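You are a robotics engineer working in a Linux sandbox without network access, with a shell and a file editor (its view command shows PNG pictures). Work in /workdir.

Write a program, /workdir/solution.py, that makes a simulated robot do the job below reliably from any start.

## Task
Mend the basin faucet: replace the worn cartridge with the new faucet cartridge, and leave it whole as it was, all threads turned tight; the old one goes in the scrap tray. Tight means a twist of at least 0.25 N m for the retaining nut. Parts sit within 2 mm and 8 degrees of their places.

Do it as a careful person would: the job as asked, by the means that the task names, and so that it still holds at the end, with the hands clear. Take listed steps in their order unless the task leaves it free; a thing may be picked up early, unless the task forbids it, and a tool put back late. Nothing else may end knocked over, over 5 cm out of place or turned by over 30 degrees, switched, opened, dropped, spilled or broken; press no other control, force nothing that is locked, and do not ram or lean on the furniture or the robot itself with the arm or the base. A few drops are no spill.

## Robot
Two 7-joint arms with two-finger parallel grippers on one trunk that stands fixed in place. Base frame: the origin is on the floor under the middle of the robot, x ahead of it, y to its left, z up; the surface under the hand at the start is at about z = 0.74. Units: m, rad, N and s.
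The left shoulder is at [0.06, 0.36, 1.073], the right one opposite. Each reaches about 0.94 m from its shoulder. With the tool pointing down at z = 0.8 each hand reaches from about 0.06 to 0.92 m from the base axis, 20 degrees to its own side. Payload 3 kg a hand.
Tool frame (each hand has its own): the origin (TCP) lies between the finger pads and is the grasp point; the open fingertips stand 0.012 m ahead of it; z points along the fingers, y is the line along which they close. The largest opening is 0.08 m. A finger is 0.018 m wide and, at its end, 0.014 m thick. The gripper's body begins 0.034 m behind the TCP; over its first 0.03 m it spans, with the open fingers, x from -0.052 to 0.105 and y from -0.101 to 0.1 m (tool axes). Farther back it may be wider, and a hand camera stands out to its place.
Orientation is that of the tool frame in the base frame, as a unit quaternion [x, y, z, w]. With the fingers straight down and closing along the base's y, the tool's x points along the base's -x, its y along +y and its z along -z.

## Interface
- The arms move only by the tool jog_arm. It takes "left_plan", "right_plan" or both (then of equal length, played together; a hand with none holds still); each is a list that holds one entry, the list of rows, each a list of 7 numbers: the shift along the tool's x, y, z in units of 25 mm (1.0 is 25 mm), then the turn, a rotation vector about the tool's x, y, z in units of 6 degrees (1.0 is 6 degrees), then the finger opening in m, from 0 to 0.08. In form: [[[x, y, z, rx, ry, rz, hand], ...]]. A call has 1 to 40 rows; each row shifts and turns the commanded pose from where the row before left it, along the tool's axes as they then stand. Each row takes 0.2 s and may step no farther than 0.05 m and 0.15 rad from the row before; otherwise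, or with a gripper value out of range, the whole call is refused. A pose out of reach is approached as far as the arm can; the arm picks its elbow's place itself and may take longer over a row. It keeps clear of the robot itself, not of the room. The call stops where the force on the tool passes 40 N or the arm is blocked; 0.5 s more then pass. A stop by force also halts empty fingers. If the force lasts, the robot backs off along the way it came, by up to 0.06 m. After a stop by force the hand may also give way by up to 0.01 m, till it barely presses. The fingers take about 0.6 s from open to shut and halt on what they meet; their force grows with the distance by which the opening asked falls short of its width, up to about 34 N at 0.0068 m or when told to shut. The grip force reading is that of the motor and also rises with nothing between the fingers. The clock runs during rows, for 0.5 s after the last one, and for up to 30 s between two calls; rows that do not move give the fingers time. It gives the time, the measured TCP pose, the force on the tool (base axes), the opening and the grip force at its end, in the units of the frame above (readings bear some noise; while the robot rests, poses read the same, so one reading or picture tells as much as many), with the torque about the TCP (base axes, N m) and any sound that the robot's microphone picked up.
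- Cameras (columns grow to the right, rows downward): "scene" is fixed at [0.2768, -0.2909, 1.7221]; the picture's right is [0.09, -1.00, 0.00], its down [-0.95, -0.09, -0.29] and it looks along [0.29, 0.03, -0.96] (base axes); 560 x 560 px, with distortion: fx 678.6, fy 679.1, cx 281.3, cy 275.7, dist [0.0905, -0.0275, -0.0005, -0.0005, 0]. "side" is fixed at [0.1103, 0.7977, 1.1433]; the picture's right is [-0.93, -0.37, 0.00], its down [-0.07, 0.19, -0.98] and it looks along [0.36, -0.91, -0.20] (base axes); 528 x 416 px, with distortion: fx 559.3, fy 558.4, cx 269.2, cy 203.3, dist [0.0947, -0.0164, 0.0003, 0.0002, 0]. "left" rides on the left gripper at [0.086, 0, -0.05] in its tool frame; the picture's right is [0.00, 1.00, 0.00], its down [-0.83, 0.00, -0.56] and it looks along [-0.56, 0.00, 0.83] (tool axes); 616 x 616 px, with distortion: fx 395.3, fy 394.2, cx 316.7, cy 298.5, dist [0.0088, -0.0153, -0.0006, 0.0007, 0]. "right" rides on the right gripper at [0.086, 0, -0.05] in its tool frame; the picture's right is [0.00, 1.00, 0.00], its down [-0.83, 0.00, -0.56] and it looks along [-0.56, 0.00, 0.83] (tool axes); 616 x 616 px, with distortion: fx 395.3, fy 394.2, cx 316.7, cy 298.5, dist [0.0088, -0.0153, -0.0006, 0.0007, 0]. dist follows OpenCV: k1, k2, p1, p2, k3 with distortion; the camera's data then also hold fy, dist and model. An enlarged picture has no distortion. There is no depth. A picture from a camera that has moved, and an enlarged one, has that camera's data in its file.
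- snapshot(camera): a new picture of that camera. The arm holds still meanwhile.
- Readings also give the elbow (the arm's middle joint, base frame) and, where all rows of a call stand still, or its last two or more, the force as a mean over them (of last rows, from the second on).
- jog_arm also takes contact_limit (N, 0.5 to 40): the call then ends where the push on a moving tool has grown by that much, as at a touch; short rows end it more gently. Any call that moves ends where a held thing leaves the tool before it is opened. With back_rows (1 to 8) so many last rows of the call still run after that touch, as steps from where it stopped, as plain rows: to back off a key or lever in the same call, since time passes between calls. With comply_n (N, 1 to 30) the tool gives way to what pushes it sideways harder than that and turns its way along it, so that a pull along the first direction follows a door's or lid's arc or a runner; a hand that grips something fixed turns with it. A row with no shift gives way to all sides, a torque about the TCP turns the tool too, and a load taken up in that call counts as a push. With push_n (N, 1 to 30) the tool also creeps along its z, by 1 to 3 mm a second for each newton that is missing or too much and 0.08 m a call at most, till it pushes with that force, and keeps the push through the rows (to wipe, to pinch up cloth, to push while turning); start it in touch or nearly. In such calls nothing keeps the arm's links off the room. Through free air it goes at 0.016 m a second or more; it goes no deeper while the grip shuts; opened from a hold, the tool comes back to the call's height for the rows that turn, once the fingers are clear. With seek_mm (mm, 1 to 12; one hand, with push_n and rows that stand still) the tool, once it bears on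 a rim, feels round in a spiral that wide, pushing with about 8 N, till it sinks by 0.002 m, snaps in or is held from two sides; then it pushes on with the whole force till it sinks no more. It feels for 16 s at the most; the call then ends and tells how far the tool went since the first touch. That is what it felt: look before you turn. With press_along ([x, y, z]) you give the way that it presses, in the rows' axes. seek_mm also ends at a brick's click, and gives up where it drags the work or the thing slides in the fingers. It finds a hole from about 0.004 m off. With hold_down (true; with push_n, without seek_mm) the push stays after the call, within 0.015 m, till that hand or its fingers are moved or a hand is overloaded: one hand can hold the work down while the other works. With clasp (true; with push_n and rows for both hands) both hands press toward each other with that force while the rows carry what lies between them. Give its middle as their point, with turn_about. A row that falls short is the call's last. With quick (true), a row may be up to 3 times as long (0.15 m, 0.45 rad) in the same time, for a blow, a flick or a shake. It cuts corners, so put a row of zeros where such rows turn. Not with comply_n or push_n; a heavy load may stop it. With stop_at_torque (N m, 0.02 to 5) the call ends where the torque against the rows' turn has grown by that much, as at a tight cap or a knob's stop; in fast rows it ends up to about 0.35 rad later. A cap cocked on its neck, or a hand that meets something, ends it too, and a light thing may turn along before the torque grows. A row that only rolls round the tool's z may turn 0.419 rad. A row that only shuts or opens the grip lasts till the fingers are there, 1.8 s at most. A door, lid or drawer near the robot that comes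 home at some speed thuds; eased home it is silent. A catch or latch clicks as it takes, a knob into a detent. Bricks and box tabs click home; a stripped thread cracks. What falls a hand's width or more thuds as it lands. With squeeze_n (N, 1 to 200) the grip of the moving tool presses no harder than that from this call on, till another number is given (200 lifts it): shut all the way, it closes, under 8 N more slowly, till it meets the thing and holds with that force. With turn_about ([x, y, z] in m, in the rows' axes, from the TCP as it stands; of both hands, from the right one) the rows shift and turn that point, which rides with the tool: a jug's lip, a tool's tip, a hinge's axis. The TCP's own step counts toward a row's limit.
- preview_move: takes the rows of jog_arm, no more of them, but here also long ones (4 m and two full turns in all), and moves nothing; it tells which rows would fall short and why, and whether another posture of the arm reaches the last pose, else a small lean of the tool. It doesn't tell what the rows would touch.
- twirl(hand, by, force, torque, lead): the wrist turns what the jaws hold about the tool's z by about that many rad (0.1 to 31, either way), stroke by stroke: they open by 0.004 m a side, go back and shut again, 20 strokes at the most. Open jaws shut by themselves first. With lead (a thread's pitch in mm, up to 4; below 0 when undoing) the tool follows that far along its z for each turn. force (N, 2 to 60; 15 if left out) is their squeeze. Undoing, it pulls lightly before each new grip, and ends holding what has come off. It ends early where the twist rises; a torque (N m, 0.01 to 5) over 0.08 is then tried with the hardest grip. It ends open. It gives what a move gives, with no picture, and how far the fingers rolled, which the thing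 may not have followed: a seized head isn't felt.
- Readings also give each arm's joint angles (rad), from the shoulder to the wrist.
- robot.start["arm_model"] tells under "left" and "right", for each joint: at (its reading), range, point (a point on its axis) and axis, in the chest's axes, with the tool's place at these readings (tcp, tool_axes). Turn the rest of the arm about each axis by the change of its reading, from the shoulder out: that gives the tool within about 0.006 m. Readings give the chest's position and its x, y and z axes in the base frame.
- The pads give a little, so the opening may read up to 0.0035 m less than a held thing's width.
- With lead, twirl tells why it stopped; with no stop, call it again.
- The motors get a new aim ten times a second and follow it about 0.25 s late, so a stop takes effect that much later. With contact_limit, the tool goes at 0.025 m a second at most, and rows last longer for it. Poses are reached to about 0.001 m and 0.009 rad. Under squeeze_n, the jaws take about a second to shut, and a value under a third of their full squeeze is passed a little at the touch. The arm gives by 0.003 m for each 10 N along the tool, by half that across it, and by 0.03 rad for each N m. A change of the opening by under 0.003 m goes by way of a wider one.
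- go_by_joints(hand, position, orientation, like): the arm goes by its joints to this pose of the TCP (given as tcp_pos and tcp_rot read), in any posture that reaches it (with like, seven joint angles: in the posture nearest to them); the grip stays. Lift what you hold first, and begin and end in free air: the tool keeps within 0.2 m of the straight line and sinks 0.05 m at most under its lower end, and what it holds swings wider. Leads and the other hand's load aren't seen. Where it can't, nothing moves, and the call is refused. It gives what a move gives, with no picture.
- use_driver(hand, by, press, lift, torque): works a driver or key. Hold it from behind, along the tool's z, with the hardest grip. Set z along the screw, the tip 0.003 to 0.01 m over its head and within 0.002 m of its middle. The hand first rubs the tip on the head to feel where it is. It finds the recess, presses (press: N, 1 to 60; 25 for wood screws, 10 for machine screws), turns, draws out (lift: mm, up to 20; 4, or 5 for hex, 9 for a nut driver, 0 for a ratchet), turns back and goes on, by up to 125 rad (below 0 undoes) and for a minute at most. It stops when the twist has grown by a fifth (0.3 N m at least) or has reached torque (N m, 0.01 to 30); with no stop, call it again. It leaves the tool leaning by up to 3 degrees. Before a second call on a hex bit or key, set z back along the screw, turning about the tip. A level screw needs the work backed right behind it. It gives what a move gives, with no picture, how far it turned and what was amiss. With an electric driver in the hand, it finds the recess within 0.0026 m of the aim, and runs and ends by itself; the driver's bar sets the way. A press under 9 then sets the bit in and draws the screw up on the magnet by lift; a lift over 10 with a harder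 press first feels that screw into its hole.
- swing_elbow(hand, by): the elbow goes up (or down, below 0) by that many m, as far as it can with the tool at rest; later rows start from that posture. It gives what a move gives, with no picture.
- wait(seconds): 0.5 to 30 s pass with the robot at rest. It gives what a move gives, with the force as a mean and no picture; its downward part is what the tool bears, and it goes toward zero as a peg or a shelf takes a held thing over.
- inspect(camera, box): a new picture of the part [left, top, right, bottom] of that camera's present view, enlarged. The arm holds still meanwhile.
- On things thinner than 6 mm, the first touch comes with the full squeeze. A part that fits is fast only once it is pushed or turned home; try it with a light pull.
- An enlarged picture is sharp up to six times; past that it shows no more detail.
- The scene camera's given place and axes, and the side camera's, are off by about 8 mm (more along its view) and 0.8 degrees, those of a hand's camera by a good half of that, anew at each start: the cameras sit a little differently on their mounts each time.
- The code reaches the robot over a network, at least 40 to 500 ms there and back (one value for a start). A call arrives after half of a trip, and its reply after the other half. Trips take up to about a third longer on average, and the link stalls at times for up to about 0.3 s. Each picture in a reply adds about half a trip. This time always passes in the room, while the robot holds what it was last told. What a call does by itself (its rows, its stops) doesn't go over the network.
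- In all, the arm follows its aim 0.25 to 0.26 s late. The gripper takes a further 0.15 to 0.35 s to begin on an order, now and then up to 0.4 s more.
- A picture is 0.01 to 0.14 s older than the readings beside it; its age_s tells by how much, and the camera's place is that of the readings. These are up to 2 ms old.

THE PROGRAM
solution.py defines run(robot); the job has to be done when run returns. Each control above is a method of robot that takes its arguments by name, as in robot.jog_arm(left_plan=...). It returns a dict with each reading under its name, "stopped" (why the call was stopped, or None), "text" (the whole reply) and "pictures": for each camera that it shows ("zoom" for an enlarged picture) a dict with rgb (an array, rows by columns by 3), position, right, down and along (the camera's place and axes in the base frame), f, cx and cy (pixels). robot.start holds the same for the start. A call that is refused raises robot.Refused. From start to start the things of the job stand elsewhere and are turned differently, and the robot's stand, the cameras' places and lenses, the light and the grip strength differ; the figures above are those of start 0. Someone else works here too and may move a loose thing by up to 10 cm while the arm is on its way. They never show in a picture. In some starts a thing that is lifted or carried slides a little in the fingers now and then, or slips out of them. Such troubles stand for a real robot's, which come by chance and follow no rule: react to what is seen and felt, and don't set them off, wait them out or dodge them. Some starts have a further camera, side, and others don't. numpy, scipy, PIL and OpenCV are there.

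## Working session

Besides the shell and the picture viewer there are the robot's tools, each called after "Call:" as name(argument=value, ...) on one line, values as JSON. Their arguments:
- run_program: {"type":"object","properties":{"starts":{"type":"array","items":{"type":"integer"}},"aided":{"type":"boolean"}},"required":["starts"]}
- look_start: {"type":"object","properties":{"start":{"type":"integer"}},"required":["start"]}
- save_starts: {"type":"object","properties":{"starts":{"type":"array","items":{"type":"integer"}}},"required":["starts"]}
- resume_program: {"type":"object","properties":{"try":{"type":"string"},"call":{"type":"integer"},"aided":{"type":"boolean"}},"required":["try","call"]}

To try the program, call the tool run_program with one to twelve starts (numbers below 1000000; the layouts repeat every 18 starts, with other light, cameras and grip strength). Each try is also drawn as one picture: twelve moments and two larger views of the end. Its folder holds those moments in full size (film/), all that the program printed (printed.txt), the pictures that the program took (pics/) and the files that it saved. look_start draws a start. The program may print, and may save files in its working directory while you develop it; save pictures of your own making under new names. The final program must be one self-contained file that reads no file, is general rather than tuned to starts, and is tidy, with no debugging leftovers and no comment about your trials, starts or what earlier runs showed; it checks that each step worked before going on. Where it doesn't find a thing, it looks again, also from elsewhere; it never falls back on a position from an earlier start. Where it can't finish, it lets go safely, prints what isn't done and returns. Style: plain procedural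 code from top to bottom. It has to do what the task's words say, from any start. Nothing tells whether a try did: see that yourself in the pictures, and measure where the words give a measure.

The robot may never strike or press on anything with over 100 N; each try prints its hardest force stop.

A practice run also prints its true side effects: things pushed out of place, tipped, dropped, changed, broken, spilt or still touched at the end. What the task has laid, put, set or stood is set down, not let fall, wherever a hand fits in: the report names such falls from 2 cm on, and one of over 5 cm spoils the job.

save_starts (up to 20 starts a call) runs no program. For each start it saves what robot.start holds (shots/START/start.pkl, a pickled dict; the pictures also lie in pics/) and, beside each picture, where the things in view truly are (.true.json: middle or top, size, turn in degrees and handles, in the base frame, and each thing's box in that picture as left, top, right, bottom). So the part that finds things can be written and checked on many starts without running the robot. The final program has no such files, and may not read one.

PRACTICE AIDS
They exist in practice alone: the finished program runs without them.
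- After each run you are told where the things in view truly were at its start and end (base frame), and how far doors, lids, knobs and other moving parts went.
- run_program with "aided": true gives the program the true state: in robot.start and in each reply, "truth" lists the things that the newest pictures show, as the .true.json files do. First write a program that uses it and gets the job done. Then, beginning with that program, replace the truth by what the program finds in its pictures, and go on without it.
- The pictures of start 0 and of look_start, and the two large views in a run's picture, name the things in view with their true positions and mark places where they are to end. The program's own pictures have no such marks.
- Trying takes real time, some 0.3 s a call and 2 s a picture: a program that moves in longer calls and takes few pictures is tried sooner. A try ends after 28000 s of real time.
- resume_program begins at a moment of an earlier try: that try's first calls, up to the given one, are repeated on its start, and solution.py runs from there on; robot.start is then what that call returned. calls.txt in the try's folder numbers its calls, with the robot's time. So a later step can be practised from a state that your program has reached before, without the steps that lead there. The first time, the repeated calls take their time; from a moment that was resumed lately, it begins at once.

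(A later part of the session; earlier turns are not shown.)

```bash
cd /workdir && cat dev/p/b_cam.py dev/p/d_map.py
```

```text
# ---------------------------------------------------------------- pictures

def as_view(picture):
    """A picture as an ideal pinhole view."""
    f, cx, cy = picture["f"], picture["cx"], picture["cy"]
    rgb = np.ascontiguousarray(picture["rgb"])
    if "dist" in picture:
        lens = np.array([[f, 0, cx], [0, picture.get("fy", f), cy], [0, 0, 1.0]])
        ideal = np.array([[f, 0, cx], [0, f, cy], [0, 0, 1.0]])
        rgb = cv2.undistort(rgb, lens, np.array(picture["dist"], float), None, ideal)
    axes = np.array([picture["right"], picture["down"], picture["along"]], float)
    return SimpleNamespace(rgb=rgb, f=f, centre=np.array([cx, cy], float), axes=axes,
                           position=np.array(picture["position"], float))


def corrected(view, mount):
    """The view with its camera shifted and turned on its mount."""
    result = SimpleNamespace(**vars(view))
    result.position = view.position + mount[:3] @ view.axes
    result.axes = turned(mount[3:]) @ view.axes
    return result


def project(view, points):
    local = (np.asarray(points) - view.position) @ view.axes.T
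    return view.centre + view.f * local[..., :2] / np.maximum(local[..., 2:], 1e-3)


def at_height(view, pixels, z):
    """Where the rays through the pixels meet the level z."""
    flat = (np.asarray(pixels, float) - view.centre) / view.f
    rays = flat @ view.axes[:2] + view.axes[2]
    return view.position + rays * (z - view.position[2]) / np.minimum(rays[..., 2:], -0.02)


def scale_at(view, point):
    """Pixels to the metre at that point."""
    return view.f / max((point - view.position) @ view.axes[2], 0.02)


def dot_pairs(view, scale):
    """The marks of each red and blue dot that show side by side, clearest first."""
    logs = np.log(view.rgb.astype(np.float32) + 12)
    radius = DOT_RADIUS * scale
    size = 2 * int(radius) + 3
    found = []
    for tint in (logs[..., 0] - logs[..., 1], logs[..., 2] - (logs[..., 0] + logs[..., 1]) / 2):
        blob = cv2.GaussianBlur(tint, (0, 0), 0.55 * radius) - cv2.GaussianBlur(tint, (0, 0), 1.6 * radius)
        rows, columns = np.nonzero((blob == cv2.dilate(blob, np.ones((size, size)))) & (blob > 0.04))
        found.append((tint, np.c_[columns, rows][np.argsort(-blob[rows, columns])[:300]]))
    (red, reds), (blue, blues) = found
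    gaps = np.linalg.norm(reds[:, None] - blues[None], axis=2) / (DOT_GAP * scale)
    smooth = cv2.GaussianBlur(logs, (0, 0), max(0.12 * radius, 0.3))
    ring = np.exp(1j * np.linspace(0, 2 * np.pi, 24, endpoint=False))
    pairs = []
    for i, j in zip(*np.nonzero((gaps > 0.45) & (gaps < 1.6))):
        one, other = complex(*reds[i]), complex(*blues[j])
        options = []
        for squash in (0.85, 0.5):
            around = (one + other) / 2 + (other - one) * (1.3 * ring.real + squash * 1j * ring.imag)
            grounds = [sample(tint, np.c_[around.real, around.imag]) for tint in (red, blue)]
            contrast = min(sample(red, reds[i]) - np.percentile(grounds[0], 90),
                           sample(blue, blues[j]) - np.percentile(grounds[1], 90))
            options.append((contrast - 0.3 * np.std(grounds, axis=1).sum(), *np.percentile(grounds, 75, axis=1)))
        clearness, red_ground, blue_ground = max(options)
        clearness -= 0.5 * np.linalg.norm(np.cross(sample(smooth, reds[i]) - sample(smooth, blues[j]), RED_LESS_BLUE))
        if clearness > 0.06 and in_picture(view, np.array([reds[i], blues[j]])).all():
            pairs.append((clearness, dot_marks(blob_shape(red - red_ground, reds[i], radius),
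                                               blob_shape(blue - blue_ground, blues[j], radius))))
    return [marks for _, marks in sorted(pairs, key=lambda pair: -pair[0])]


def dot_marks(red, blue):
    """Seven lengths in pixels: the middle of two dots, the way from blue to red, their flattening and their size."""
    spread = (red[1] + blue[1]) / 2
    root = np.sqrt(max(np.linalg.det(spread), 1e-9))
    (wide, skew), (_, high) = 2 * (spread + root * np.eye(2)) / np.sqrt(np.trace(spread) + 2 * root)
    return np.r_[(red[0] + blue[0]) / 2, red[0] - blue[0], (wide - high) / 2, skew, (wide + high) / 2]


def are_dots(marks, scale):
    """Whether sharply seen marks have the dots' size and spacing, unlike a gleam of red and blue on the chrome."""
    shape = marks[6] * np.eye(2) + [[marks[4], marks[5]], [marks[5], -marks[4]]]
    size = (marks[6] + np.hypot(*marks[4:6])) / scale / DOT_RADIUS
    spacing = np.linalg.norm(np.linalg.pinv(shape) @ marks[2:4]) * DOT_RADIUS / DOT_GAP
    return 0.7 < size < 1.4 and abs(spacing - 1) < 0.07


def dot_pixels(marks):
    return marks[:2] + [[0.5], [-0.5]] * marks[2:4]


def sample(image, pixels):
    pixels = np.asarray(pixels, np.float32)
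    flat = pixels.reshape(-1, 1, 2)
    values = [cv2.remap(image, flat[i:i + 30000], None, cv2.INTER_LINEAR, borderMode=cv2.BORDER_REPLICATE)
              for i in range(0, len(flat), 30000)]
    return np.concatenate(values).reshape(pixels.shape[:-1] + image.shape[2:])


def blob_shape(tint, pixel, radius):
    """The middle of the blob at that pixel, and its spread."""
    offsets = lattice(*[np.linspace(-1.5, 1.5, 61) * radius] * 2, [0])[:, :2]
    offsets = offsets[np.linalg.norm(offsets, axis=1) <= 1.5 * radius]
    middle = np.array(pixel, float)
    for _ in range(4):
        values = sample(tint, middle + offsets)
        weights = np.clip(values / max(np.percentile(values, 92), 1e-3), 0.3, 0.7) - 0.3 + 1e-9
        middle = middle + weights @ offsets / weights.sum()
    return middle, np.cov(offsets.T, aweights=weights)


def look(job, point=None, reach=0.06):
    """A view through the working hand's camera; with a point, an enlarged one of what lies round it."""
    view = corrected(as_view(job.robot.snapshot(camera=job.hand)["pictures"][job.hand]), job.mount)
    if point is not None:
        view = corrected(enlarge(job, job.hand, view, point, reach), job.mount)
    half = reading(job, "grip_width") / 2
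    fingers = [block((-x, x), (side * (half + inner), side * (half + outer)), zs) for side in (-1, 1)
               for x, inner, outer, zs in ((0.0105, 0, 0.017, (-0.034, 0.0135)), (0.016, 0.005, 0.045, (-0.05, -0.008)))]
    view.hidden = shadow(view, placed(fingers, *tool_pose(job)))
    return view


def shadow(view, solids):
    """The pixels that the solids cover."""
    mask = np.zeros(view.rgb.shape[:2], np.uint8)
    for solid in solids:
        cv2.fillConvexPoly(mask, cv2.convexHull(np.int32(np.clip(project(view, solid), -20000, 20000))), 1)
    return cv2.dilate(mask, np.ones((5, 5)))


def enlarge(job, camera, view, point, reach):
    size = np.array(view.rgb.shape[1::-1])
    half = int(np.clip(reach * scale_at(view, point), 45, size.min() // 2))
    u, v = np.clip(project(view, point), half, size - half).astype(int).tolist()
    return as_view(job.robot.inspect(camera=camera, box=[u - half, v - half, u + half, v + half])["pictures"]["zoom"])


def tints(view):
    """Redness and blueness of each pixel, whatever its brightness."""
    logs = np.log(cv2.GaussianBlur(view.rgb.astype(np.float32), (0, 0), 0.8) + 6)
    return logs[..., [0, 2]] - logs[..., [1]]


def shade(job, view, colour):
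    """How surely each pixel has that colour, from 0 to 1."""
    if colour == "other":
        return 1 - np.maximum(shade(job, view, "table"), shade(job, view, "red"))
    red, blue = np.moveaxis(tints(view) - job.table_tint, 2, 0)
    glare = view.rgb[..., 0] > 240
    excess = {"table": [(0.11 - np.hypot(red, blue)) * 3],
              "red": [red - 0.52, blue + 0.16],
              "blue": [blue - 0.6 * red - 0.24],
              "brass": [-blue - 0.3 * ~glare, red + 0.05, 0.62 - red],
              "brown": [(red - blue - 0.2) * 3, (0.115 - 0.25 * red - blue) * 3, (blue + 0.19 + 0.3 * red) * 2]}[colour]
    return np.float32(np.clip(0.5 + np.min(excess, axis=0) / 0.24, 0, 1))


def in_picture(view, pixels):
    return ((pixels > 2) & (pixels < np.array(view.rgb.shape[1::-1]) - 3)).all(-1)


# ---------------------------------------------------------------- room on the table

def cells(job, points):
    return (np.asarray(points)[..., :2] - job.corner) / CELL


def small_blobs(job, view, item):
    """The patches of a thing's colour that lie wholly in the picture and are small enough to be that thing."""
    _, labels, stats, middles = cv2.connectedComponentsWithStats(np.uint8(shade(job, view, item.colour) > 0.5))
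    whole = in_picture(view, stats[:, :2]) & in_picture(view, stats[:, :2] + stats[:, 2:4])
    sizes = stats[:, 2:4].max(1) / [scale_at(view, point) for point in at_height(view, middles, job.table + item.middle)]
    return (whole & (sizes < 5 * item.radius))[labels]


def map_table(job, views):
    """Heights of what stands about: space is empty where some picture shows the table or the job's things through it.

    Of the rest, narrow things are taken to be low and broad ones, such as a leaflet, to lean back.
    """
    levels = np.arange(0, 0.28, 0.01)
    grid = job.corner + CELL * np.stack(np.meshgrid(np.arange(MAP_SIZE), np.arange(MAP_SIZE)), -1)
    empty = np.zeros((len(levels), MAP_SIZE, MAP_SIZE), bool)
    bare = np.zeros((MAP_SIZE, MAP_SIZE), np.uint8)
    for view in views:
        table = shade(job, view, "table") > 0.5
        clear = table | small_blobs(job, view, job.new)
        masks = np.uint8(np.dstack([table, clear, clear | (shade(job, view, "red") > 0.5)]))
        masks = cv2.morphologyEx(masks, cv2.MORPH_CLOSE, np.ones((5, 5)))
        masks = cv2.morphologyEx(masks, cv2.MORPH_OPEN, np.ones((11, 11)))
        for index, level in enumerate(levels):
            points = np.dstack([grid, np.full(bare.shape, job.table + level)])
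            seen = cv2.remap(masks, np.float32(project(view, points)), None, cv2.INTER_NEAREST)
            empty[index] |= seen[..., 1 if level < TRAY_HEIGHT - 0.005 else 2] > 0
            if index == 0:
                bare |= seen[..., 0]
    _, labels, stats, _ = cv2.connectedComponentsWithStats(cv2.morphologyEx(bare, cv2.MORPH_OPEN, np.ones((5, 5))))
    bare = np.uint8(labels == 1 + stats[1:, cv2.CC_STAT_AREA].argmax())
    top = cv2.fillConvexPoly(np.zeros_like(bare), cv2.convexHull(cv2.findNonZero(bare)), 1)
    job.edge_distance = cv2.distanceTransform(top, cv2.DIST_L2, 5) * CELL
    heights = np.float32(np.where(empty.any(0), levels[empty.argmax(0)], levels[-1]))
    depth = cv2.distanceTransform(np.uint8(heights > 0), cv2.DIST_L2, 5) * CELL
    broad = cv2.dilate(np.uint8(depth > 0.06), np.ones((31, 31))) > 0
    heights = np.minimum(heights, np.where(broad, 0.015 + 1.5 * depth, 0.088))
    heights[job.edge_distance < 0.02] = 0
    beside_robot = (grid - job.top[:2]) @ job.outward[:2] > 0.19
    heights[(job.edge_distance == 0) & beside_robot] = 0.15
    job.heights = heights
    take_off_map(job, job.faucet)


def take_off_map(job, item):
    """A thing whose shape and place are known needs no entry in the map."""
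    covered = footprint(job, placed(item.solids, item.position, item.axes))
    job.heights[cv2.dilate(covered, np.ones((9, 9))) > 0] = 0
    job.heights = cv2.morphologyEx(job.heights, cv2.MORPH_OPEN, np.ones((3, 3)))


def footprint(job, solids):
    heights = np.zeros((MAP_SIZE, MAP_SIZE), np.float32)
    for solid in solids:
        outline = cv2.convexHull(np.int32(np.round(cells(job, solid))))
        top = float(solid[:, 2].max() - job.table)
        heights = np.maximum(heights, cv2.fillConvexPoly(np.zeros_like(heights), outline, top))
    return heights


def height_map(job, spread, without=()):
    """Heights of all things but those named and the held one, each widened by spread."""
    solids = []
    for item in (job.faucet, job.tray, *job.parts):
        if item.position is not None and all(item is not other for other in (job.held, *without)):
            solids += placed(item.solids, item.position, item.axes)
    size = 2 * round(spread / CELL) + 1
    return cv2.dilate(np.maximum(job.heights, footprint(job, solids)),
                      cv2.getStructuringElement(cv2.MORPH_ELLIPSE, (size, size)))


def hand_boxes(narrow, wide):
    """The hand as boxes in tool axes, each given by two corners; its fingers cover these openings."""
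    layers = (0.009, 0.014, -0.008, FINGERTIP), (0.0105, 0.02, -0.019, -0.008), (0.0105, 0.026, -0.034, -0.019)
    return np.sort(HAND + [[(-half, side * narrow / 2, back), (half, side * (wide / 2 + thickness), front)]
                           for side in (-1, 1) for half, thickness, back, front in layers], axis=1)


def hand_points(opening):
    return np.vstack([filling(*box, [0.012, 0.012, 1]) for box in hand_boxes(opening, opening)])


def gap(boxes, points):
    """The least distance between boxes and points."""
    return np.sqrt((np.maximum(np.maximum(boxes[:, :1] - points, points - boxes[:, 1:]), 0) ** 2).sum(2).min())


def part_points(part, position, axes):
    return position + part.points @ axes.T


def surroundings(job, part):
    """Points on all that stands round a part."""
    rows, columns = 2 * np.array(np.nonzero(job.heights[::2, ::2]))
    tops = np.c_[job.corner + CELL * np.c_[columns, rows], job.heights[rows, columns]]
    points = np.vstack([tops * [1, 1, share] + UP * job.table for share in (0.3, 0.65, 1)]
                       + [part_points(item, item.position, item.axes)
                          for item in (job.faucet, job.tray, *job.parts) if item is not part])
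    return points[np.linalg.norm((points - part.position)[:, :2], axis=1) < 0.22]


def map_value(job, grid, points):
    index = np.clip(np.int32(np.round(cells(job, points))), 0, MAP_SIZE - 1)
    return grid[index[..., 1], index[..., 0]]


def clearance(job, heights, points, position, axes):
    """How far these points of the tool are above whatever is under them."""
    points = position + points @ axes.T
    return (points[:, 2] - job.table - map_value(job, heights, points)).min()


def wrist_has_room(job, position, axes):
    """Whether the wrist is well ahead of the shoulder there, and off what stands beside the robot."""
    wrist = position - 0.2 * axes[:, 2]
    return np.linalg.norm((wrist - shoulder(job, job.hand))[:2]) > 0.26 \
        and (wrist - job.top) @ job.outward < max((position - job.top) @ job.outward + 0.03, 0.13)


def reachable(job, position, axes):
    row = np.r_[(position - job.aim) @ job.aim_axes / 0.025, turn_between(job.aim_axes, axes) / np.radians(6), job.opening]
    return wrist_has_room(job, position, axes) \
        and "every row is in reach" in job.robot.preview_move(**{job.hand + "_plan": [[row.tolist()]]})["text"]


def route(job, goal, axes, margin):
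    """The poses on the way to the goal, or to the lowest safe place above it. A held part stays as low as it can."""
    heights = height_map(job, 0.012)
    points = hand_points(max(job.opening, reading(job, "grip_width")))
    if job.held:
        points = np.vstack([points, part_points(job.held, *job.in_hand)])
    neutral = downward(job.neutral)
    first, last = turn_between(neutral, job.aim_axes), turn_between(neutral, axes)
    count = 2 + int(max(np.linalg.norm((goal - job.aim)[:2]) / 0.008, np.linalg.norm(last - first) / 0.07))
    path = [(job.aim + share * (goal - job.aim), neutral @ turned(first + share * (last - first)))
            for share in np.linspace(0, 1, count)]
    floors = np.array([pose[0][2] - clearance(job, heights, points, *pose) + margin for pose in path])
    floors[0], floors[-1] = max(floors[0], job.aim[2]), max(floors[-1], goal[2])
    levels = np.minimum(np.maximum.accumulate(floors), np.maximum.accumulate(floors[::-1])[::-1])
    levels = np.maximum(levels[1:], levels[:-1]) if job.held else np.full(count - 1, floors.max())
    poses, begin = [], 0
    for end in range(1, count):
        if end in (count // 2, count - 1) and np.linalg.norm(last - first) > 2 or end == count - 1 \
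                or np.ptp(levels[begin:end + 1]) > 0.015:
            level = levels[begin:end].max()
            poses += [(np.r_[path[i][0][:2], level], path[i][1]) for i in (begin, end)]
            begin = end
    return poses + [(np.r_[goal[:2], floors[-1]], axes)]


def travel(job, goal, axes):
    """Takes the empty hand to the goal or just above it; tells whether it got there. After a bump it turns back."""
    for margin in (0.012, 0.05):
        before = job.aim_axes
        if not glide(job, *route(job, goal, axes, margin)):
            return True
        shift(job, 0.015 * UP, step=0.003, contact_limit=12)
        move(job, (job.aim + 0.015 * UP, before), turn_step=0.07, contact_limit=8)
    return False
```

```bash
cd /workdir && cat dev/p/f_find.py
```

```text
# ---------------------------------------------------------------- fitting a shape to a picture

def depth_inside(view, solids, pixels):
    """By how many pixels each pixel lies inside the outline of the solids."""
    depth = np.full(len(pixels), -1e4)
    for solid in solids:
        corners = project(view, solid)
        corners = corners[cv2.convexHull(np.float32(corners), returnPoints=False)[:, 0]]
        normals = (np.roll(corners, -1, axis=0) - corners)[:, ::-1] * [-1, 1]
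        normals /= np.linalg.norm(normals, axis=1, keepdims=True) + 1e-9
        depth = np.maximum(depth, (pixels @ normals.T - (corners * normals).sum(1)).min(1))
    return depth


def outline_depth(view, item, pose, pixels):
    coloured = item.coloured if abs(pose[1][2, 2]) > 0.5 else item.coloured_lying
    return np.minimum(depth_inside(view, placed(coloured, *pose), pixels),
                      -depth_inside(view, placed(item.pale, *pose), pixels))


def pixels_round(view, item, pose, margin, stride):
    corners = project(view, np.vstack(placed(item.solids, *pose)))
    low, high = np.clip([corners.min(0) - margin, corners.max(0) + margin], -300, 900)
    return lattice(np.arange(low[0], high[0] + 1, stride), np.arange(low[1], high[1] + 1, stride), [0])[:, :2]


def visible(view, pixels):
    columns, rows = np.clip(pixels, 0, np.array(view.hidden.shape[::-1]) - 1).astype(int).T
    return in_picture(view, pixels) & (view.hidden[rows, columns] == 0)


def edge_points(view, image, item, pose, reach):
    """The sharpest edges of the image within reach of the thing's outline. A mask counts where it falls outward."""
    stride = max(1.0, item.radius * scale_at(view, pose[0]) / 30)
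    pixels = pixels_round(view, item, pose, stride, stride)
    depth = outline_depth(view, item, pose, pixels)
    pixels, depth = pixels[np.abs(depth) < stride / 2], depth[np.abs(depth) < stride / 2]
    if len(pixels) == 0:
        return pixels
    inward = np.stack([outline_depth(view, item, pose, pixels + nudge) - depth for nudge in 0.1 * np.eye(2)], 1) / 0.1
    steps = np.linspace(-1, 1, 49) * max(reach * scale_at(view, pose[0]), 2.5)
    lines = pixels[:, None] + (steps - depth[:, None])[..., None] * inward[:, None]
    values = sample(image, lines)
    rise = values[:, 6:] - values[:, :-6]
    rise = np.linalg.norm(rise, axis=2) if image.ndim == 3 else cv2.blur(rise, (5, 1))
    best = rise.argmax(1)
    points = lines[np.arange(len(lines)), best + 3]
    sharp = rise.max(1) > 0.2 * np.percentile(rise.max(1), 80)
    return points[(best > 0) & (best < rise.shape[1] - 1) & sharp & visible(view, points)]


def moved(item, pose, frame, doubt, x):
    """The pose shifted along the frame's axes and turned about them, by x times each doubt that is not zero."""
    change = np.array(doubt, float)
    change[change > 0] *= x
    pivot, turn = pose[0] + pose[1][:, 2] * max(item.hold, item.middle), turned(frame @ change[3:])
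    return pivot + frame @ change[:3] + turn @ (pose[0] - pivot), turn @ pose[1]


def fit_pose(sights, item, pose, frame, doubt, reach):
    """Moves the pose till the thing's outline in each view lies on the edges of its mask, then on those of the picture."""
    def misfit(x, edges, allowance):
        now = moved(item, pose, frame, doubt, x)
        errors = np.concatenate([outline_depth(view, item, now, points) / scale_at(view, pose[0]) for view, points in edges])
        return np.r_[errors / (1 + (errors / allowance) ** 2) ** 0.25 / 0.0002 * np.sqrt(30 / len(errors)), x]

    x = np.zeros(np.count_nonzero(doubt))
    pictures = [(view, cv2.GaussianBlur(np.float32(view.rgb), (0, 0), 0.7)) for view, _ in sights]
    for images, span in ((sights, reach), (sights, reach / 2), (sights, 0.003), (pictures, 0.001), (pictures, 0.0007)):
        edges = [(view, edge_points(view, image, item, moved(item, pose, frame, doubt, x), span)) for view, image in images]
        if sum(len(points) for _, points in edges) > 20:
            x = least_squares(misfit, x, args=(edges, span / 4), method="lm", max_nfev=60, xtol=1e-3, ftol=1e-3).x
    return moved(item, pose, frame, doubt, x)


def fit_lever(lever, sights, pose, frame, doubt):
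    """The lever's pose that gives its dots the marks seen in these views."""
    def misfit(x):
        dots, errors = placed(lever.dots, *moved(lever, pose, frame, doubt, x)), [x]
        for view, marks in sights:
            rims = [project(view, dot) for dot in dots]
            expected = dot_marks(*[(rim.mean(0), np.cov(rim.T, bias=True) / 2) for rim in rims])
            errors.append((expected - marks) / scale_at(view, pose[0]) / DOT_NOISE)
        return np.concatenate(errors)

    fits = [least_squares(misfit, [0, 0, 0, 0, pitch, 0], method="lm") for pitch in (-2, -1, 0, 1, 2)]
    return moved(lever, pose, frame, doubt, min(fits, key=lambda fit: fit.cost).x)


def agreement(view, mask, item, pose, fineness=20):
    """How well the thing in this pose explains the mask, from 0 to 1. It is low too if little of it is in sight."""
    scale = scale_at(view, pose[0])
    pixels = pixels_round(view, item, pose, 0.008 * scale, max(1, item.radius * scale / fineness))
    depth, shown = outline_depth(view, item, pose, pixels), visible(view, pixels)
    inside, seen = (depth > 0) & shown, (sample(mask, pixels) > 0.5) & shown & (depth > -0.008 * scale)
    return (inside & seen).sum() / max((inside | seen).sum(), item.least_shown * (depth > 0).sum(), 1)


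def edge_support(view, item, pose):
    """Of the edges near the thing's outline, the share that lies on it."""
    points = edge_points(view, cv2.GaussianBlur(np.float32(view.rgb), (0, 0), 0.7), item, pose, 0.004)
    return (np.abs(outline_depth(view, item, pose, points)) < 0.0013 * scale_at(view, pose[0])).sum() / max(len(points), 20)


def likeness(view, mask, item, pose):
    """The mask of a colourless thing is blurred by glare, so its edges count too."""
    return agreement(view, mask, item, pose) * (0.65 + 0.45 * edge_support(view, item, pose) if item.colour == "other" else 1)


def best_pose(view, mask, item, poses, fineness=20):
    return max(poses, key=lambda pose: agreement(view, mask, item, pose, fineness))


def best_cover(sights, item, poses, shifts):
    """Of these poses about one middle, each with any of the shifts, the one that covers most of the masks and least else."""
    middle, play, steps, covers = middle_of(item, poses[0]), 18, np.arange(-60, 61), 0
    for view, mask in sights:
        stride = item.radius * scale_at(view, middle) / 10
        pixels = project(view, middle) + stride * lattice(steps, steps, [0])[:, :2]
        votes = np.float32((2 * sample(mask, pixels) - 1) * visible(view, pixels)).reshape(len(steps), -1)
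        inner = pixels.reshape(*votes.shape, 2)[play:-play, play:-play]
        shapes = [outline_depth(view, item, pose, inner.reshape(-1, 2)).reshape(inner.shape[:2]) > 0 for pose in poses]
        places = play + (project(view, middle + shifts) - project(view, middle)) / stride
        covers += np.array([sample(cv2.matchTemplate(votes, np.float32(shape), cv2.TM_CCORR), places) for shape in shapes])
    pose, by = np.unravel_index(covers.argmax(), covers.shape)
    return poses[pose][0] + shifts[by], poses[pose][1]


# ---------------------------------------------------------------- finding things

def screened(job, view, item):
    """The view, knowing what else may hide a thing on the table or, for the colourless lever, be taken for it."""
    others = [other for other in (job.faucet, job.tray, *job.parts) if other is not item and other.position is not None]
    result = SimpleNamespace(**vars(view))
    result.hidden = view.hidden | shadow(view, [
        solid for other in others
        for solid in placed(other.solids, *(held_pose(job) if other is job.held else (other.position, other.axes)))
        if solid[:, 2].max() > job.table + 0.033 or item is job.lever and other is not job.tray])
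    if item is job.lever:
        ground = at_height(view, np.dstack(np.indices(view.hidden.shape)[::-1]), job.table)
        result.hidden |= map_value(job, (job.heights > 0) | (job.edge_distance < 0.008), ground)
    return result


def held_pose(job):
    position, axes = tool_pose(job)
    return position + axes @ job.in_hand[0], axes @ job.in_hand[1]


def in_work_area(job, point):
    """Whether a point is near the faucet and, if behind it where pictures of the parts may stand, on bare table."""
    offset = (point - job.faucet.position) @ job.faucet.axes
    bare = map_value(job, job.heights, point) == 0 and map_value(job, job.edge_distance, point) > 0.02
    return (offset[0] > -0.09 or bare) and np.linalg.norm(offset) < 0.45


def in_tray(job, point):
    return job.tray.position is not None and \
        (np.abs((point - job.tray.position) @ job.tray.axes)[:2] < [0.068, 0.053]).all()


def resting_poses(job, item, centre, stance, count, first_yaw=0.0):
    """The thing resting in that stance with its middle over that point, turned to so many yaws."""
    on_plate = gap(PLATE[None], [(centre - job.faucet.position) @ job.faucet.axes * [1, 1, 0]]) == 0
    level = job.table + (0 if item is job.tray else PLATE[1, 2] if on_plate else TRAY_FLOOR * in_tray(job, centre))
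    centre = np.r_[centre[:2], level + item.middle * stance[2, 2] - (item.points @ stance[2]).min()]
    all_axes = [turned(UP * yaw) @ stance for yaw in first_yaw + np.arange(count) * 2 * np.pi / count]
    return [(centre - item.middle * axes[:, 2], axes) for axes in all_axes]


def middle_of(item, pose=None):
    position, axes = pose or (item.position, item.axes)
    return position + item.middle * axes[:, 2]


def other_end_up(item, pose):
    axes = pose[1] * [1, -1, -1]
    return middle_of(item, pose) - item.middle * axes[:, 2], axes


def bore_edge(view, nut):
    """How strongly an edge runs round in the nut's nearer face, or None if too little of that face shows."""
    sight = view.position - middle_of(nut)
    facing = sight @ nut.axes[:, 2] / np.linalg.norm(sight)
    rings = np.array([turned_solid((radius, nut.middle * (1 + np.sign(facing)))) for radius in np.linspace(0.017, 0.0245, 16)])
    pixels = project(view, nut.position + rings @ nut.axes.T)
    shown = visible(view, pixels[0]) & visible(view, pixels[-1])
    if abs(facing) < 0.35 or shown.mean() < 0.4:
        return None
    values = np.log(sample(cv2.GaussianBlur(np.float32(view.rgb[..., 0]), (0, 0), 1), pixels[:, shown]) + 10)
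    return np.median(np.abs(values[3:] - values[:-3]).max(0))


def note_pose(job, view, item, pose):
    """Notes where a thing is. The nut is taken to have the same end up as before, unless the view shows the other."""
    reverse = item is job.nut and pose[1][:, 2] @ item.axes[:, 2] < 0
    item.position, item.axes = other_end_up(item, pose) if reverse else pose
    edge = bore_edge(view, item) if item is job.nut else None
    if edge is not None and (edge > BORE_EDGE) == ((view.position - middle_of(item)) @ item.axes[:, 2] > 0):
        item.position, item.axes = other_end_up(item, (item.position, item.axes))


def candidates(job, view, mask, item):
    """The middles of the mask's patches that are near the faucet and of about the thing's size."""
    blobs = cv2.morphologyEx(np.uint8((mask > 0.5) & (view.hidden == 0)), cv2.MORPH_OPEN, np.ones((3, 3)))
    _, _, stats, middles = cv2.connectedComponentsWithStats(blobs)
    return [centre for centre, area in zip(at_height(view, middles, job.table + item.middle)[1:], stats[1:, cv2.CC_STAT_AREA])
            if 0.25 < area / np.pi / (item.radius * scale_at(view, centre)) ** 2 < 4 and in_work_area(job, centre)]


def fit_stance(job, view, mask, item, centre, stance):
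    """The pose near the centre in which the thing, resting in that stance, fits the view best."""
    doubt, steps = [0.03, 0.03, 0, 0, 0, 0.3], np.arange(-18, 19) * item.radius / 10
    pose = best_cover([(view, mask)], item, resting_poses(job, item, centre, stance, 60), lattice(steps, steps, [0]))
    pose = fit_pose([(view, mask)], item, pose, np.eye(3), doubt, 0.4 * item.radius)
    poses = resting_poses(job, item, middle_of(item, pose), stance, 36, yaw_of((pose[1] @ stance.T)[:, 0]))
    return fit_pose([(view, mask)], item, best_pose(view, mask, item, poses, 40), np.eye(3), doubt, 0.25 * item.radius)


def spot(job, item, view):
    """Notes where the view shows the thing on the table; tells whether it does."""
    if item is job.lever and spot_dots(job, view):
        return True
    view, mask = screened(job, view, item), shade(job, view, item.colour)
    best = LIKENESS, None
    for centre, stance in product(candidates(job, view, mask, item), item.stances):
        if best[0] < 1:
            pose = fit_stance(job, view, mask, item, centre, stance)
            as_before = item.position is not None and np.linalg.norm((middle_of(item, pose) - middle_of(item))[:2]) < 0.02
            score = likeness(view, mask, item, pose) - 0.05 * (stance is not item.stances[0]) + 0.12 * as_before
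            if score > best[0] and stands_free(job, view, item, pose):
                best = score, pose
    if best[1]:
        note_pose(job, view, item, best[1])
    return bool(best[1])


def stands_free(job, view, item, pose):
    """Whether the thing is clear of the faucet's body and the ground shows round it, unlike round a printed picture."""
    if np.linalg.norm((part_points(item, *pose) - job.faucet.position)[:, :2], axis=1).min() < 0.024:
        return False
    scale = scale_at(view, pose[0])
    pixels = pixels_round(view, item, pose, 0.025 * scale, 4)
    depth = depth_inside(view, placed(item.solids, *pose), pixels) / scale
    pixels = pixels[(depth < -0.003) & (depth > -0.025) & visible(view, pixels)]
    return len(pixels) > 0 and sample(shade(job, view, "other"), pixels).mean() < 0.85


def sight_dots(job, near, within):
    """An enlarged view of the lever's dots with their marks, in a list; it is empty if none show near that point."""
    view = look(job)
    scale = scale_at(view, near)
    for marks in dot_pairs(view, scale)[:4]:
        offset = (marks[:2] - project(view, near)) / scale
        if np.linalg.norm(offset) < within:
            point = near + offset @ view.axes[:2]
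            close = corrected(enlarge(job, job.hand, view, point, 0.02), job.mount)
            for close_marks in dot_pairs(close, scale_at(close, point)):
                if are_dots(close_marks, scale_at(close, point)):
                    return [(close, close_marks)]
    return []


def lever_from_dots(view, marks, level):
    """The pose of an upright lever whose dots show so at that level."""
    red, blue = at_height(view, dot_pixels(marks), level)
    return (red + blue) / 2 - HUB_HEIGHT * UP, turned(UP * (yaw_of(red - blue) + np.pi / 2))


def shows_dots(lever):
    return tilt_of(lever.axes) < 1.2


def top_of(pose):
    return pose[0] + HUB_HEIGHT * pose[1][:, 2]


def measure_lever(job):
    """Looks at the lever from above and at a slant, and notes how it stands or leans; tells whether it is there."""
    lever, sights = job.lever, []
    top = top_of((lever.position, lever.axes))
    overlook(job, top, top[2] - job.table + 0.15)
    sights += sight_dots(job, top, 0.045)
    if not sights:
        return False
    pose = lever_from_dots(*sights[0], top[2])
    yaw = job.neutral + np.clip(wrap(back_yaw(pose[1]) - job.neutral), -WRIST_RANGE, WRIST_RANGE)
    travel(job, top_of(pose) + 0.04 * UP, downward(yaw))
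    sights += sight_dots(job, top_of(pose), 0.04)
    lever.position, lever.axes = fit_lever(lever, sights, pose, pose[1], [0.03, 0.03, 0.03, 0.2, 0.5, 0.5])
    if tilt_of(lever.axes) < 0.07:
        lever.position, lever.axes = lever_from_dots(*sights[-1], top_of((lever.position, lever.axes))[2])
    return True


def spot_dots(job, view):
    """Notes an upright lever where its dots show in the view and again in an enlarged one; tells whether they do."""
    level = job.table + HUB_HEIGHT
    for marks in dot_pairs(view, scale_at(view, at_height(view, view.centre, level)))[:6]:
        pose = lever_from_dots(view, marks, level)
        if in_work_area(job, pose[0]) and sight_dots(job, top_of(pose), 0.005):
            job.lever.position, job.lever.axes = pose
            return True
    return False


def overlook(job, point, height):
    """Brings the camera straight over the point."""
    heights, points = height_map(job, 0.012), hand_points(0.08)
    now = yaw_of(-job.aim_axes[:, 0])
    options = []
    for yaw in wrist_yaws(job, np.radians(20)):
        axes = downward(yaw, -0.35)
        position = np.r_[point[:2], job.table + height] - axes @ CAMERA_PLACE
        cost = 0.01 * abs(wrap(yaw - now)) + 0.015 * (yaw - job.neutral) ** 2
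        options.append((cost - min(clearance(job, heights, points, position, axes), 0.06), position, axes))
    job.opening = 0.08
    travel(job, *min(options, key=lambda option: option[0])[1:])


def find(job, item):
    """Looks for a thing on the table, first where it was and then from other places, and measures it from above."""
    front, glimpses = job.faucet.position - 0.12 * heading(job.yaw), []
    points = [front + offset for offset in (0, -0.2 * job.outward, 0.1 * job.outward,
                                            0.13 * heading(job.yaw) - 0.2 * job.outward, 0.15 * heading(job.yaw))]
    if item.position is not None:
        points.insert(0, middle_of(item))
    for index, point in enumerate(points):
        overlook(job, point, 0.33 if index else 0.26)
        for _ in range(3):
            view = look(job)
            if not spot(job, item, view):
                glimpses += candidates(job, view, shade(job, view, item.colour), item)
                break
            if np.linalg.norm((middle_of(item) - point)[:2]) < 0.012:
                if item is job.lever and shows_dots(item) and measure_lever(job):
                    return
                close = look(job, middle_of(item), 0.11 if item is job.lever else 2.5 * item.radius)
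                if spot(job, item, close):
                    return
                break
            point = middle_of(item)
            overlook(job, point, 0.26)
    while glimpses and item is not job.lever and item is not job.tray:
        point = min(glimpses, key=lambda glimpse: np.linalg.norm(glimpse - job.faucet.position))
        if np.linalg.norm(point - job.faucet.position) < 0.3 and find_perched(job, item, point + 0.05 * UP):
            return
        glimpses = [glimpse for glimpse in glimpses if np.linalg.norm(glimpse - point) > 0.06]
    raise GiveUp("the " + item.name + " was not found")


def check_place(job, item):
    """Measures a thing again from near by, if enough of it is in sight; tells whether it may still be there."""
    pose = item.position, item.axes
    if item is job.lever:
        view = screened(job, look(job), item)
        if not shows_dots(item) or not visible(view, project(view, [top_of(pose)])).all():
            return True
        sights = sight_dots(job, top_of(pose), 0.01)
        if sights:
            item.position, item.axes = fit_lever(item, sights, pose, np.eye(3), [0.005, 0.005, 1e-4, 1e-3, 1e-3, 0.1])
        return bool(sights)
    view = look(job) if over_faucet(job, item) else screened(job, look(job), item)
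    pixels = pixels_round(view, item, pose, 0, 3)
    if visible(view, pixels[outline_depth(view, item, pose, pixels) > 0]).mean() < 0.45:
        return True
    mask = shade(job, view, item.colour)
    pose = fit_pose([(view, mask)], item, pose, np.eye(3), [0.005, 0.005, 0, 0, 0, 0], 0.005)
    there = agreement(view, mask, item, pose) > LIKENESS
    if there:
        note_pose(job, view, item, pose)
    return there


def over_faucet(job, part):
    return np.linalg.norm((part.position - job.faucet.position)[:2]) < 0.07 and part.position[2] > job.table + 0.06


def on_axis(job, part):
    return over_faucet(job, part) and np.linalg.norm((part.position - job.faucet.position)[:2]) < 0.008 \
        and tilt_of(part.axes) < 0.12


def find_on_axis(job, part):
    """Looks whether the nut or a cartridge is on the faucet's axis, and notes how high."""
    job.opening = 0.08
    travel(job, part.position + UP * (part.hold + 0.06), downward(job.yaw))
    view = look(job, middle_of(part), 0.055)
    mask = shade(job, view, part.colour)
    poses = [(part.position + UP * rise, part.axes) for rise in np.arange(0, 0.031, 0.003)]
    pose = fit_pose([(view, mask)], part, best_pose(view, mask, part, poses), np.eye(3), [0.0005, 0.0005, 0.01, 0, 0, 0], 0.004)
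    part.position, part.axes = pose
    return agreement(view, mask, part, pose) > LIKENESS


def find_on_faucet(job, part):
    """Looks whether the part is on the faucet, and notes how it sits."""
    seat(job, part)
    if part is job.lever:
        return measure_lever(job) and over_faucet(job, part)
    if job.fast and find_on_axis(job, part):
        return True
    return find_perched(job, part, job.faucet.position + 0.11 * UP) and over_faucet(job, part)


def fit_freely(job, sights, part, point):
    """The pose near the point that fits several views best, at any height and tilt, and how well it does."""
    def posed(middle, all_axes):
        return [(middle - part.middle * axes[:, 2], axes) for axes in all_axes]

    across, heights, steps = np.arange(-0.072, 0.073, 0.004), np.arange(0, 0.17, 0.004), np.arange(-10, 11) * 0.002
    space = lattice(point[0] + across, point[1] + across, job.table + heights)
    inside = np.min([sample(mask, project(view, space)) * visible(view, project(view, space)) for view, mask in sights], 0)
    middle = space[gaussian_filter(inside.reshape(len(across), len(across), -1), 150 * part.radius).argmax()]
    leans = [turned(tilt * heading(yaw)) for tilt in np.linspace(0, np.pi / (2 if part is job.nut else 1), 11)
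             for yaw in np.linspace(0, 2 * np.pi, 1 + int(20 * np.sin(tilt)), endpoint=False)]
    for _ in range(2):
        pose = best_cover(sights, part, posed(middle, leans), lattice(steps, steps, steps))
        middle = middle_of(part, pose)
    pose = fit_pose(sights, part, pose, pose[1], [0.01, 0.01, 0.01, 0.3, 0.3, 0], 0.005)
    spins = [pose[1] @ turned(UP * spin) for spin in np.arange(36) * np.pi / 18]
    pose = max(posed(middle_of(part, pose), spins), key=lambda pose: sum(agreement(*sight, part, pose, 40) for sight in sights))
    pose = fit_pose(sights, part, pose, pose[1], [0.005, 0.005, 0.005, 0.1, 0.1, 0.3], 0.004)
    return pose, np.mean([agreement(*sight, part, pose) for sight in sights])


def open_sight(job, view, part):
    """The view and the part's mask in it. Where something may stand before the part, its absence tells nothing."""
    mask = shade(job, view, part.colour)
    view.hidden |= screened(job, view, part).hidden & cv2.dilate(np.uint8(mask < 0.5), np.ones((5, 5)))
    return view, mask


def find_perched(job, part, point):
    """Looks from three sides for a part that rests on something near that point; tells whether it is there."""
    sights = []
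    job.opening = 0.08
    for turn in (0, -1.2, 1.2):
        travel(job, point + 0.1 * UP, downward(job.neutral + turn))
        sights.append(open_sight(job, look(job, point, 0.075), part))
    pose, score = fit_freely(job, sights, part, point)
    if score > 0.7:
        note_pose(job, sights[0][0], part, pose)
    return score > 0.7


def measure_held(job):
    """Measures how the part sits in the fingers now; tells whether it could."""
    part, (position, axes), pose = job.held, tool_pose(job), held_pose(job)
    if part is job.lever:
        sights = shows_dots(part) and sight_dots(job, top_of(pose), 0.04)
        if not sights:
            return False
        pose = fit_lever(part, sights, pose, axes, [0.001, 0.001, 0.008, 0.01, 0.5, 0.05])
    else:
        view = look(job)
        mask = shade(job, view, part.colour)
        poses = [(pose[0] - UP * slide, pose[1]) for slide in np.arange(-0.012, 0.018, 0.002)]
        pose = fit_pose([(view, mask)], part, best_pose(view, mask, part, poses), axes,
                        [0.0005, 0.001, 0.01, 0, 0.02, 0], 0.004)
        if agreement(view, mask, part, pose) < 0.75:
            return False
    job.in_hand = axes.T @ (pose[0] - position), axes.T @ pose[1]
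    return True
```

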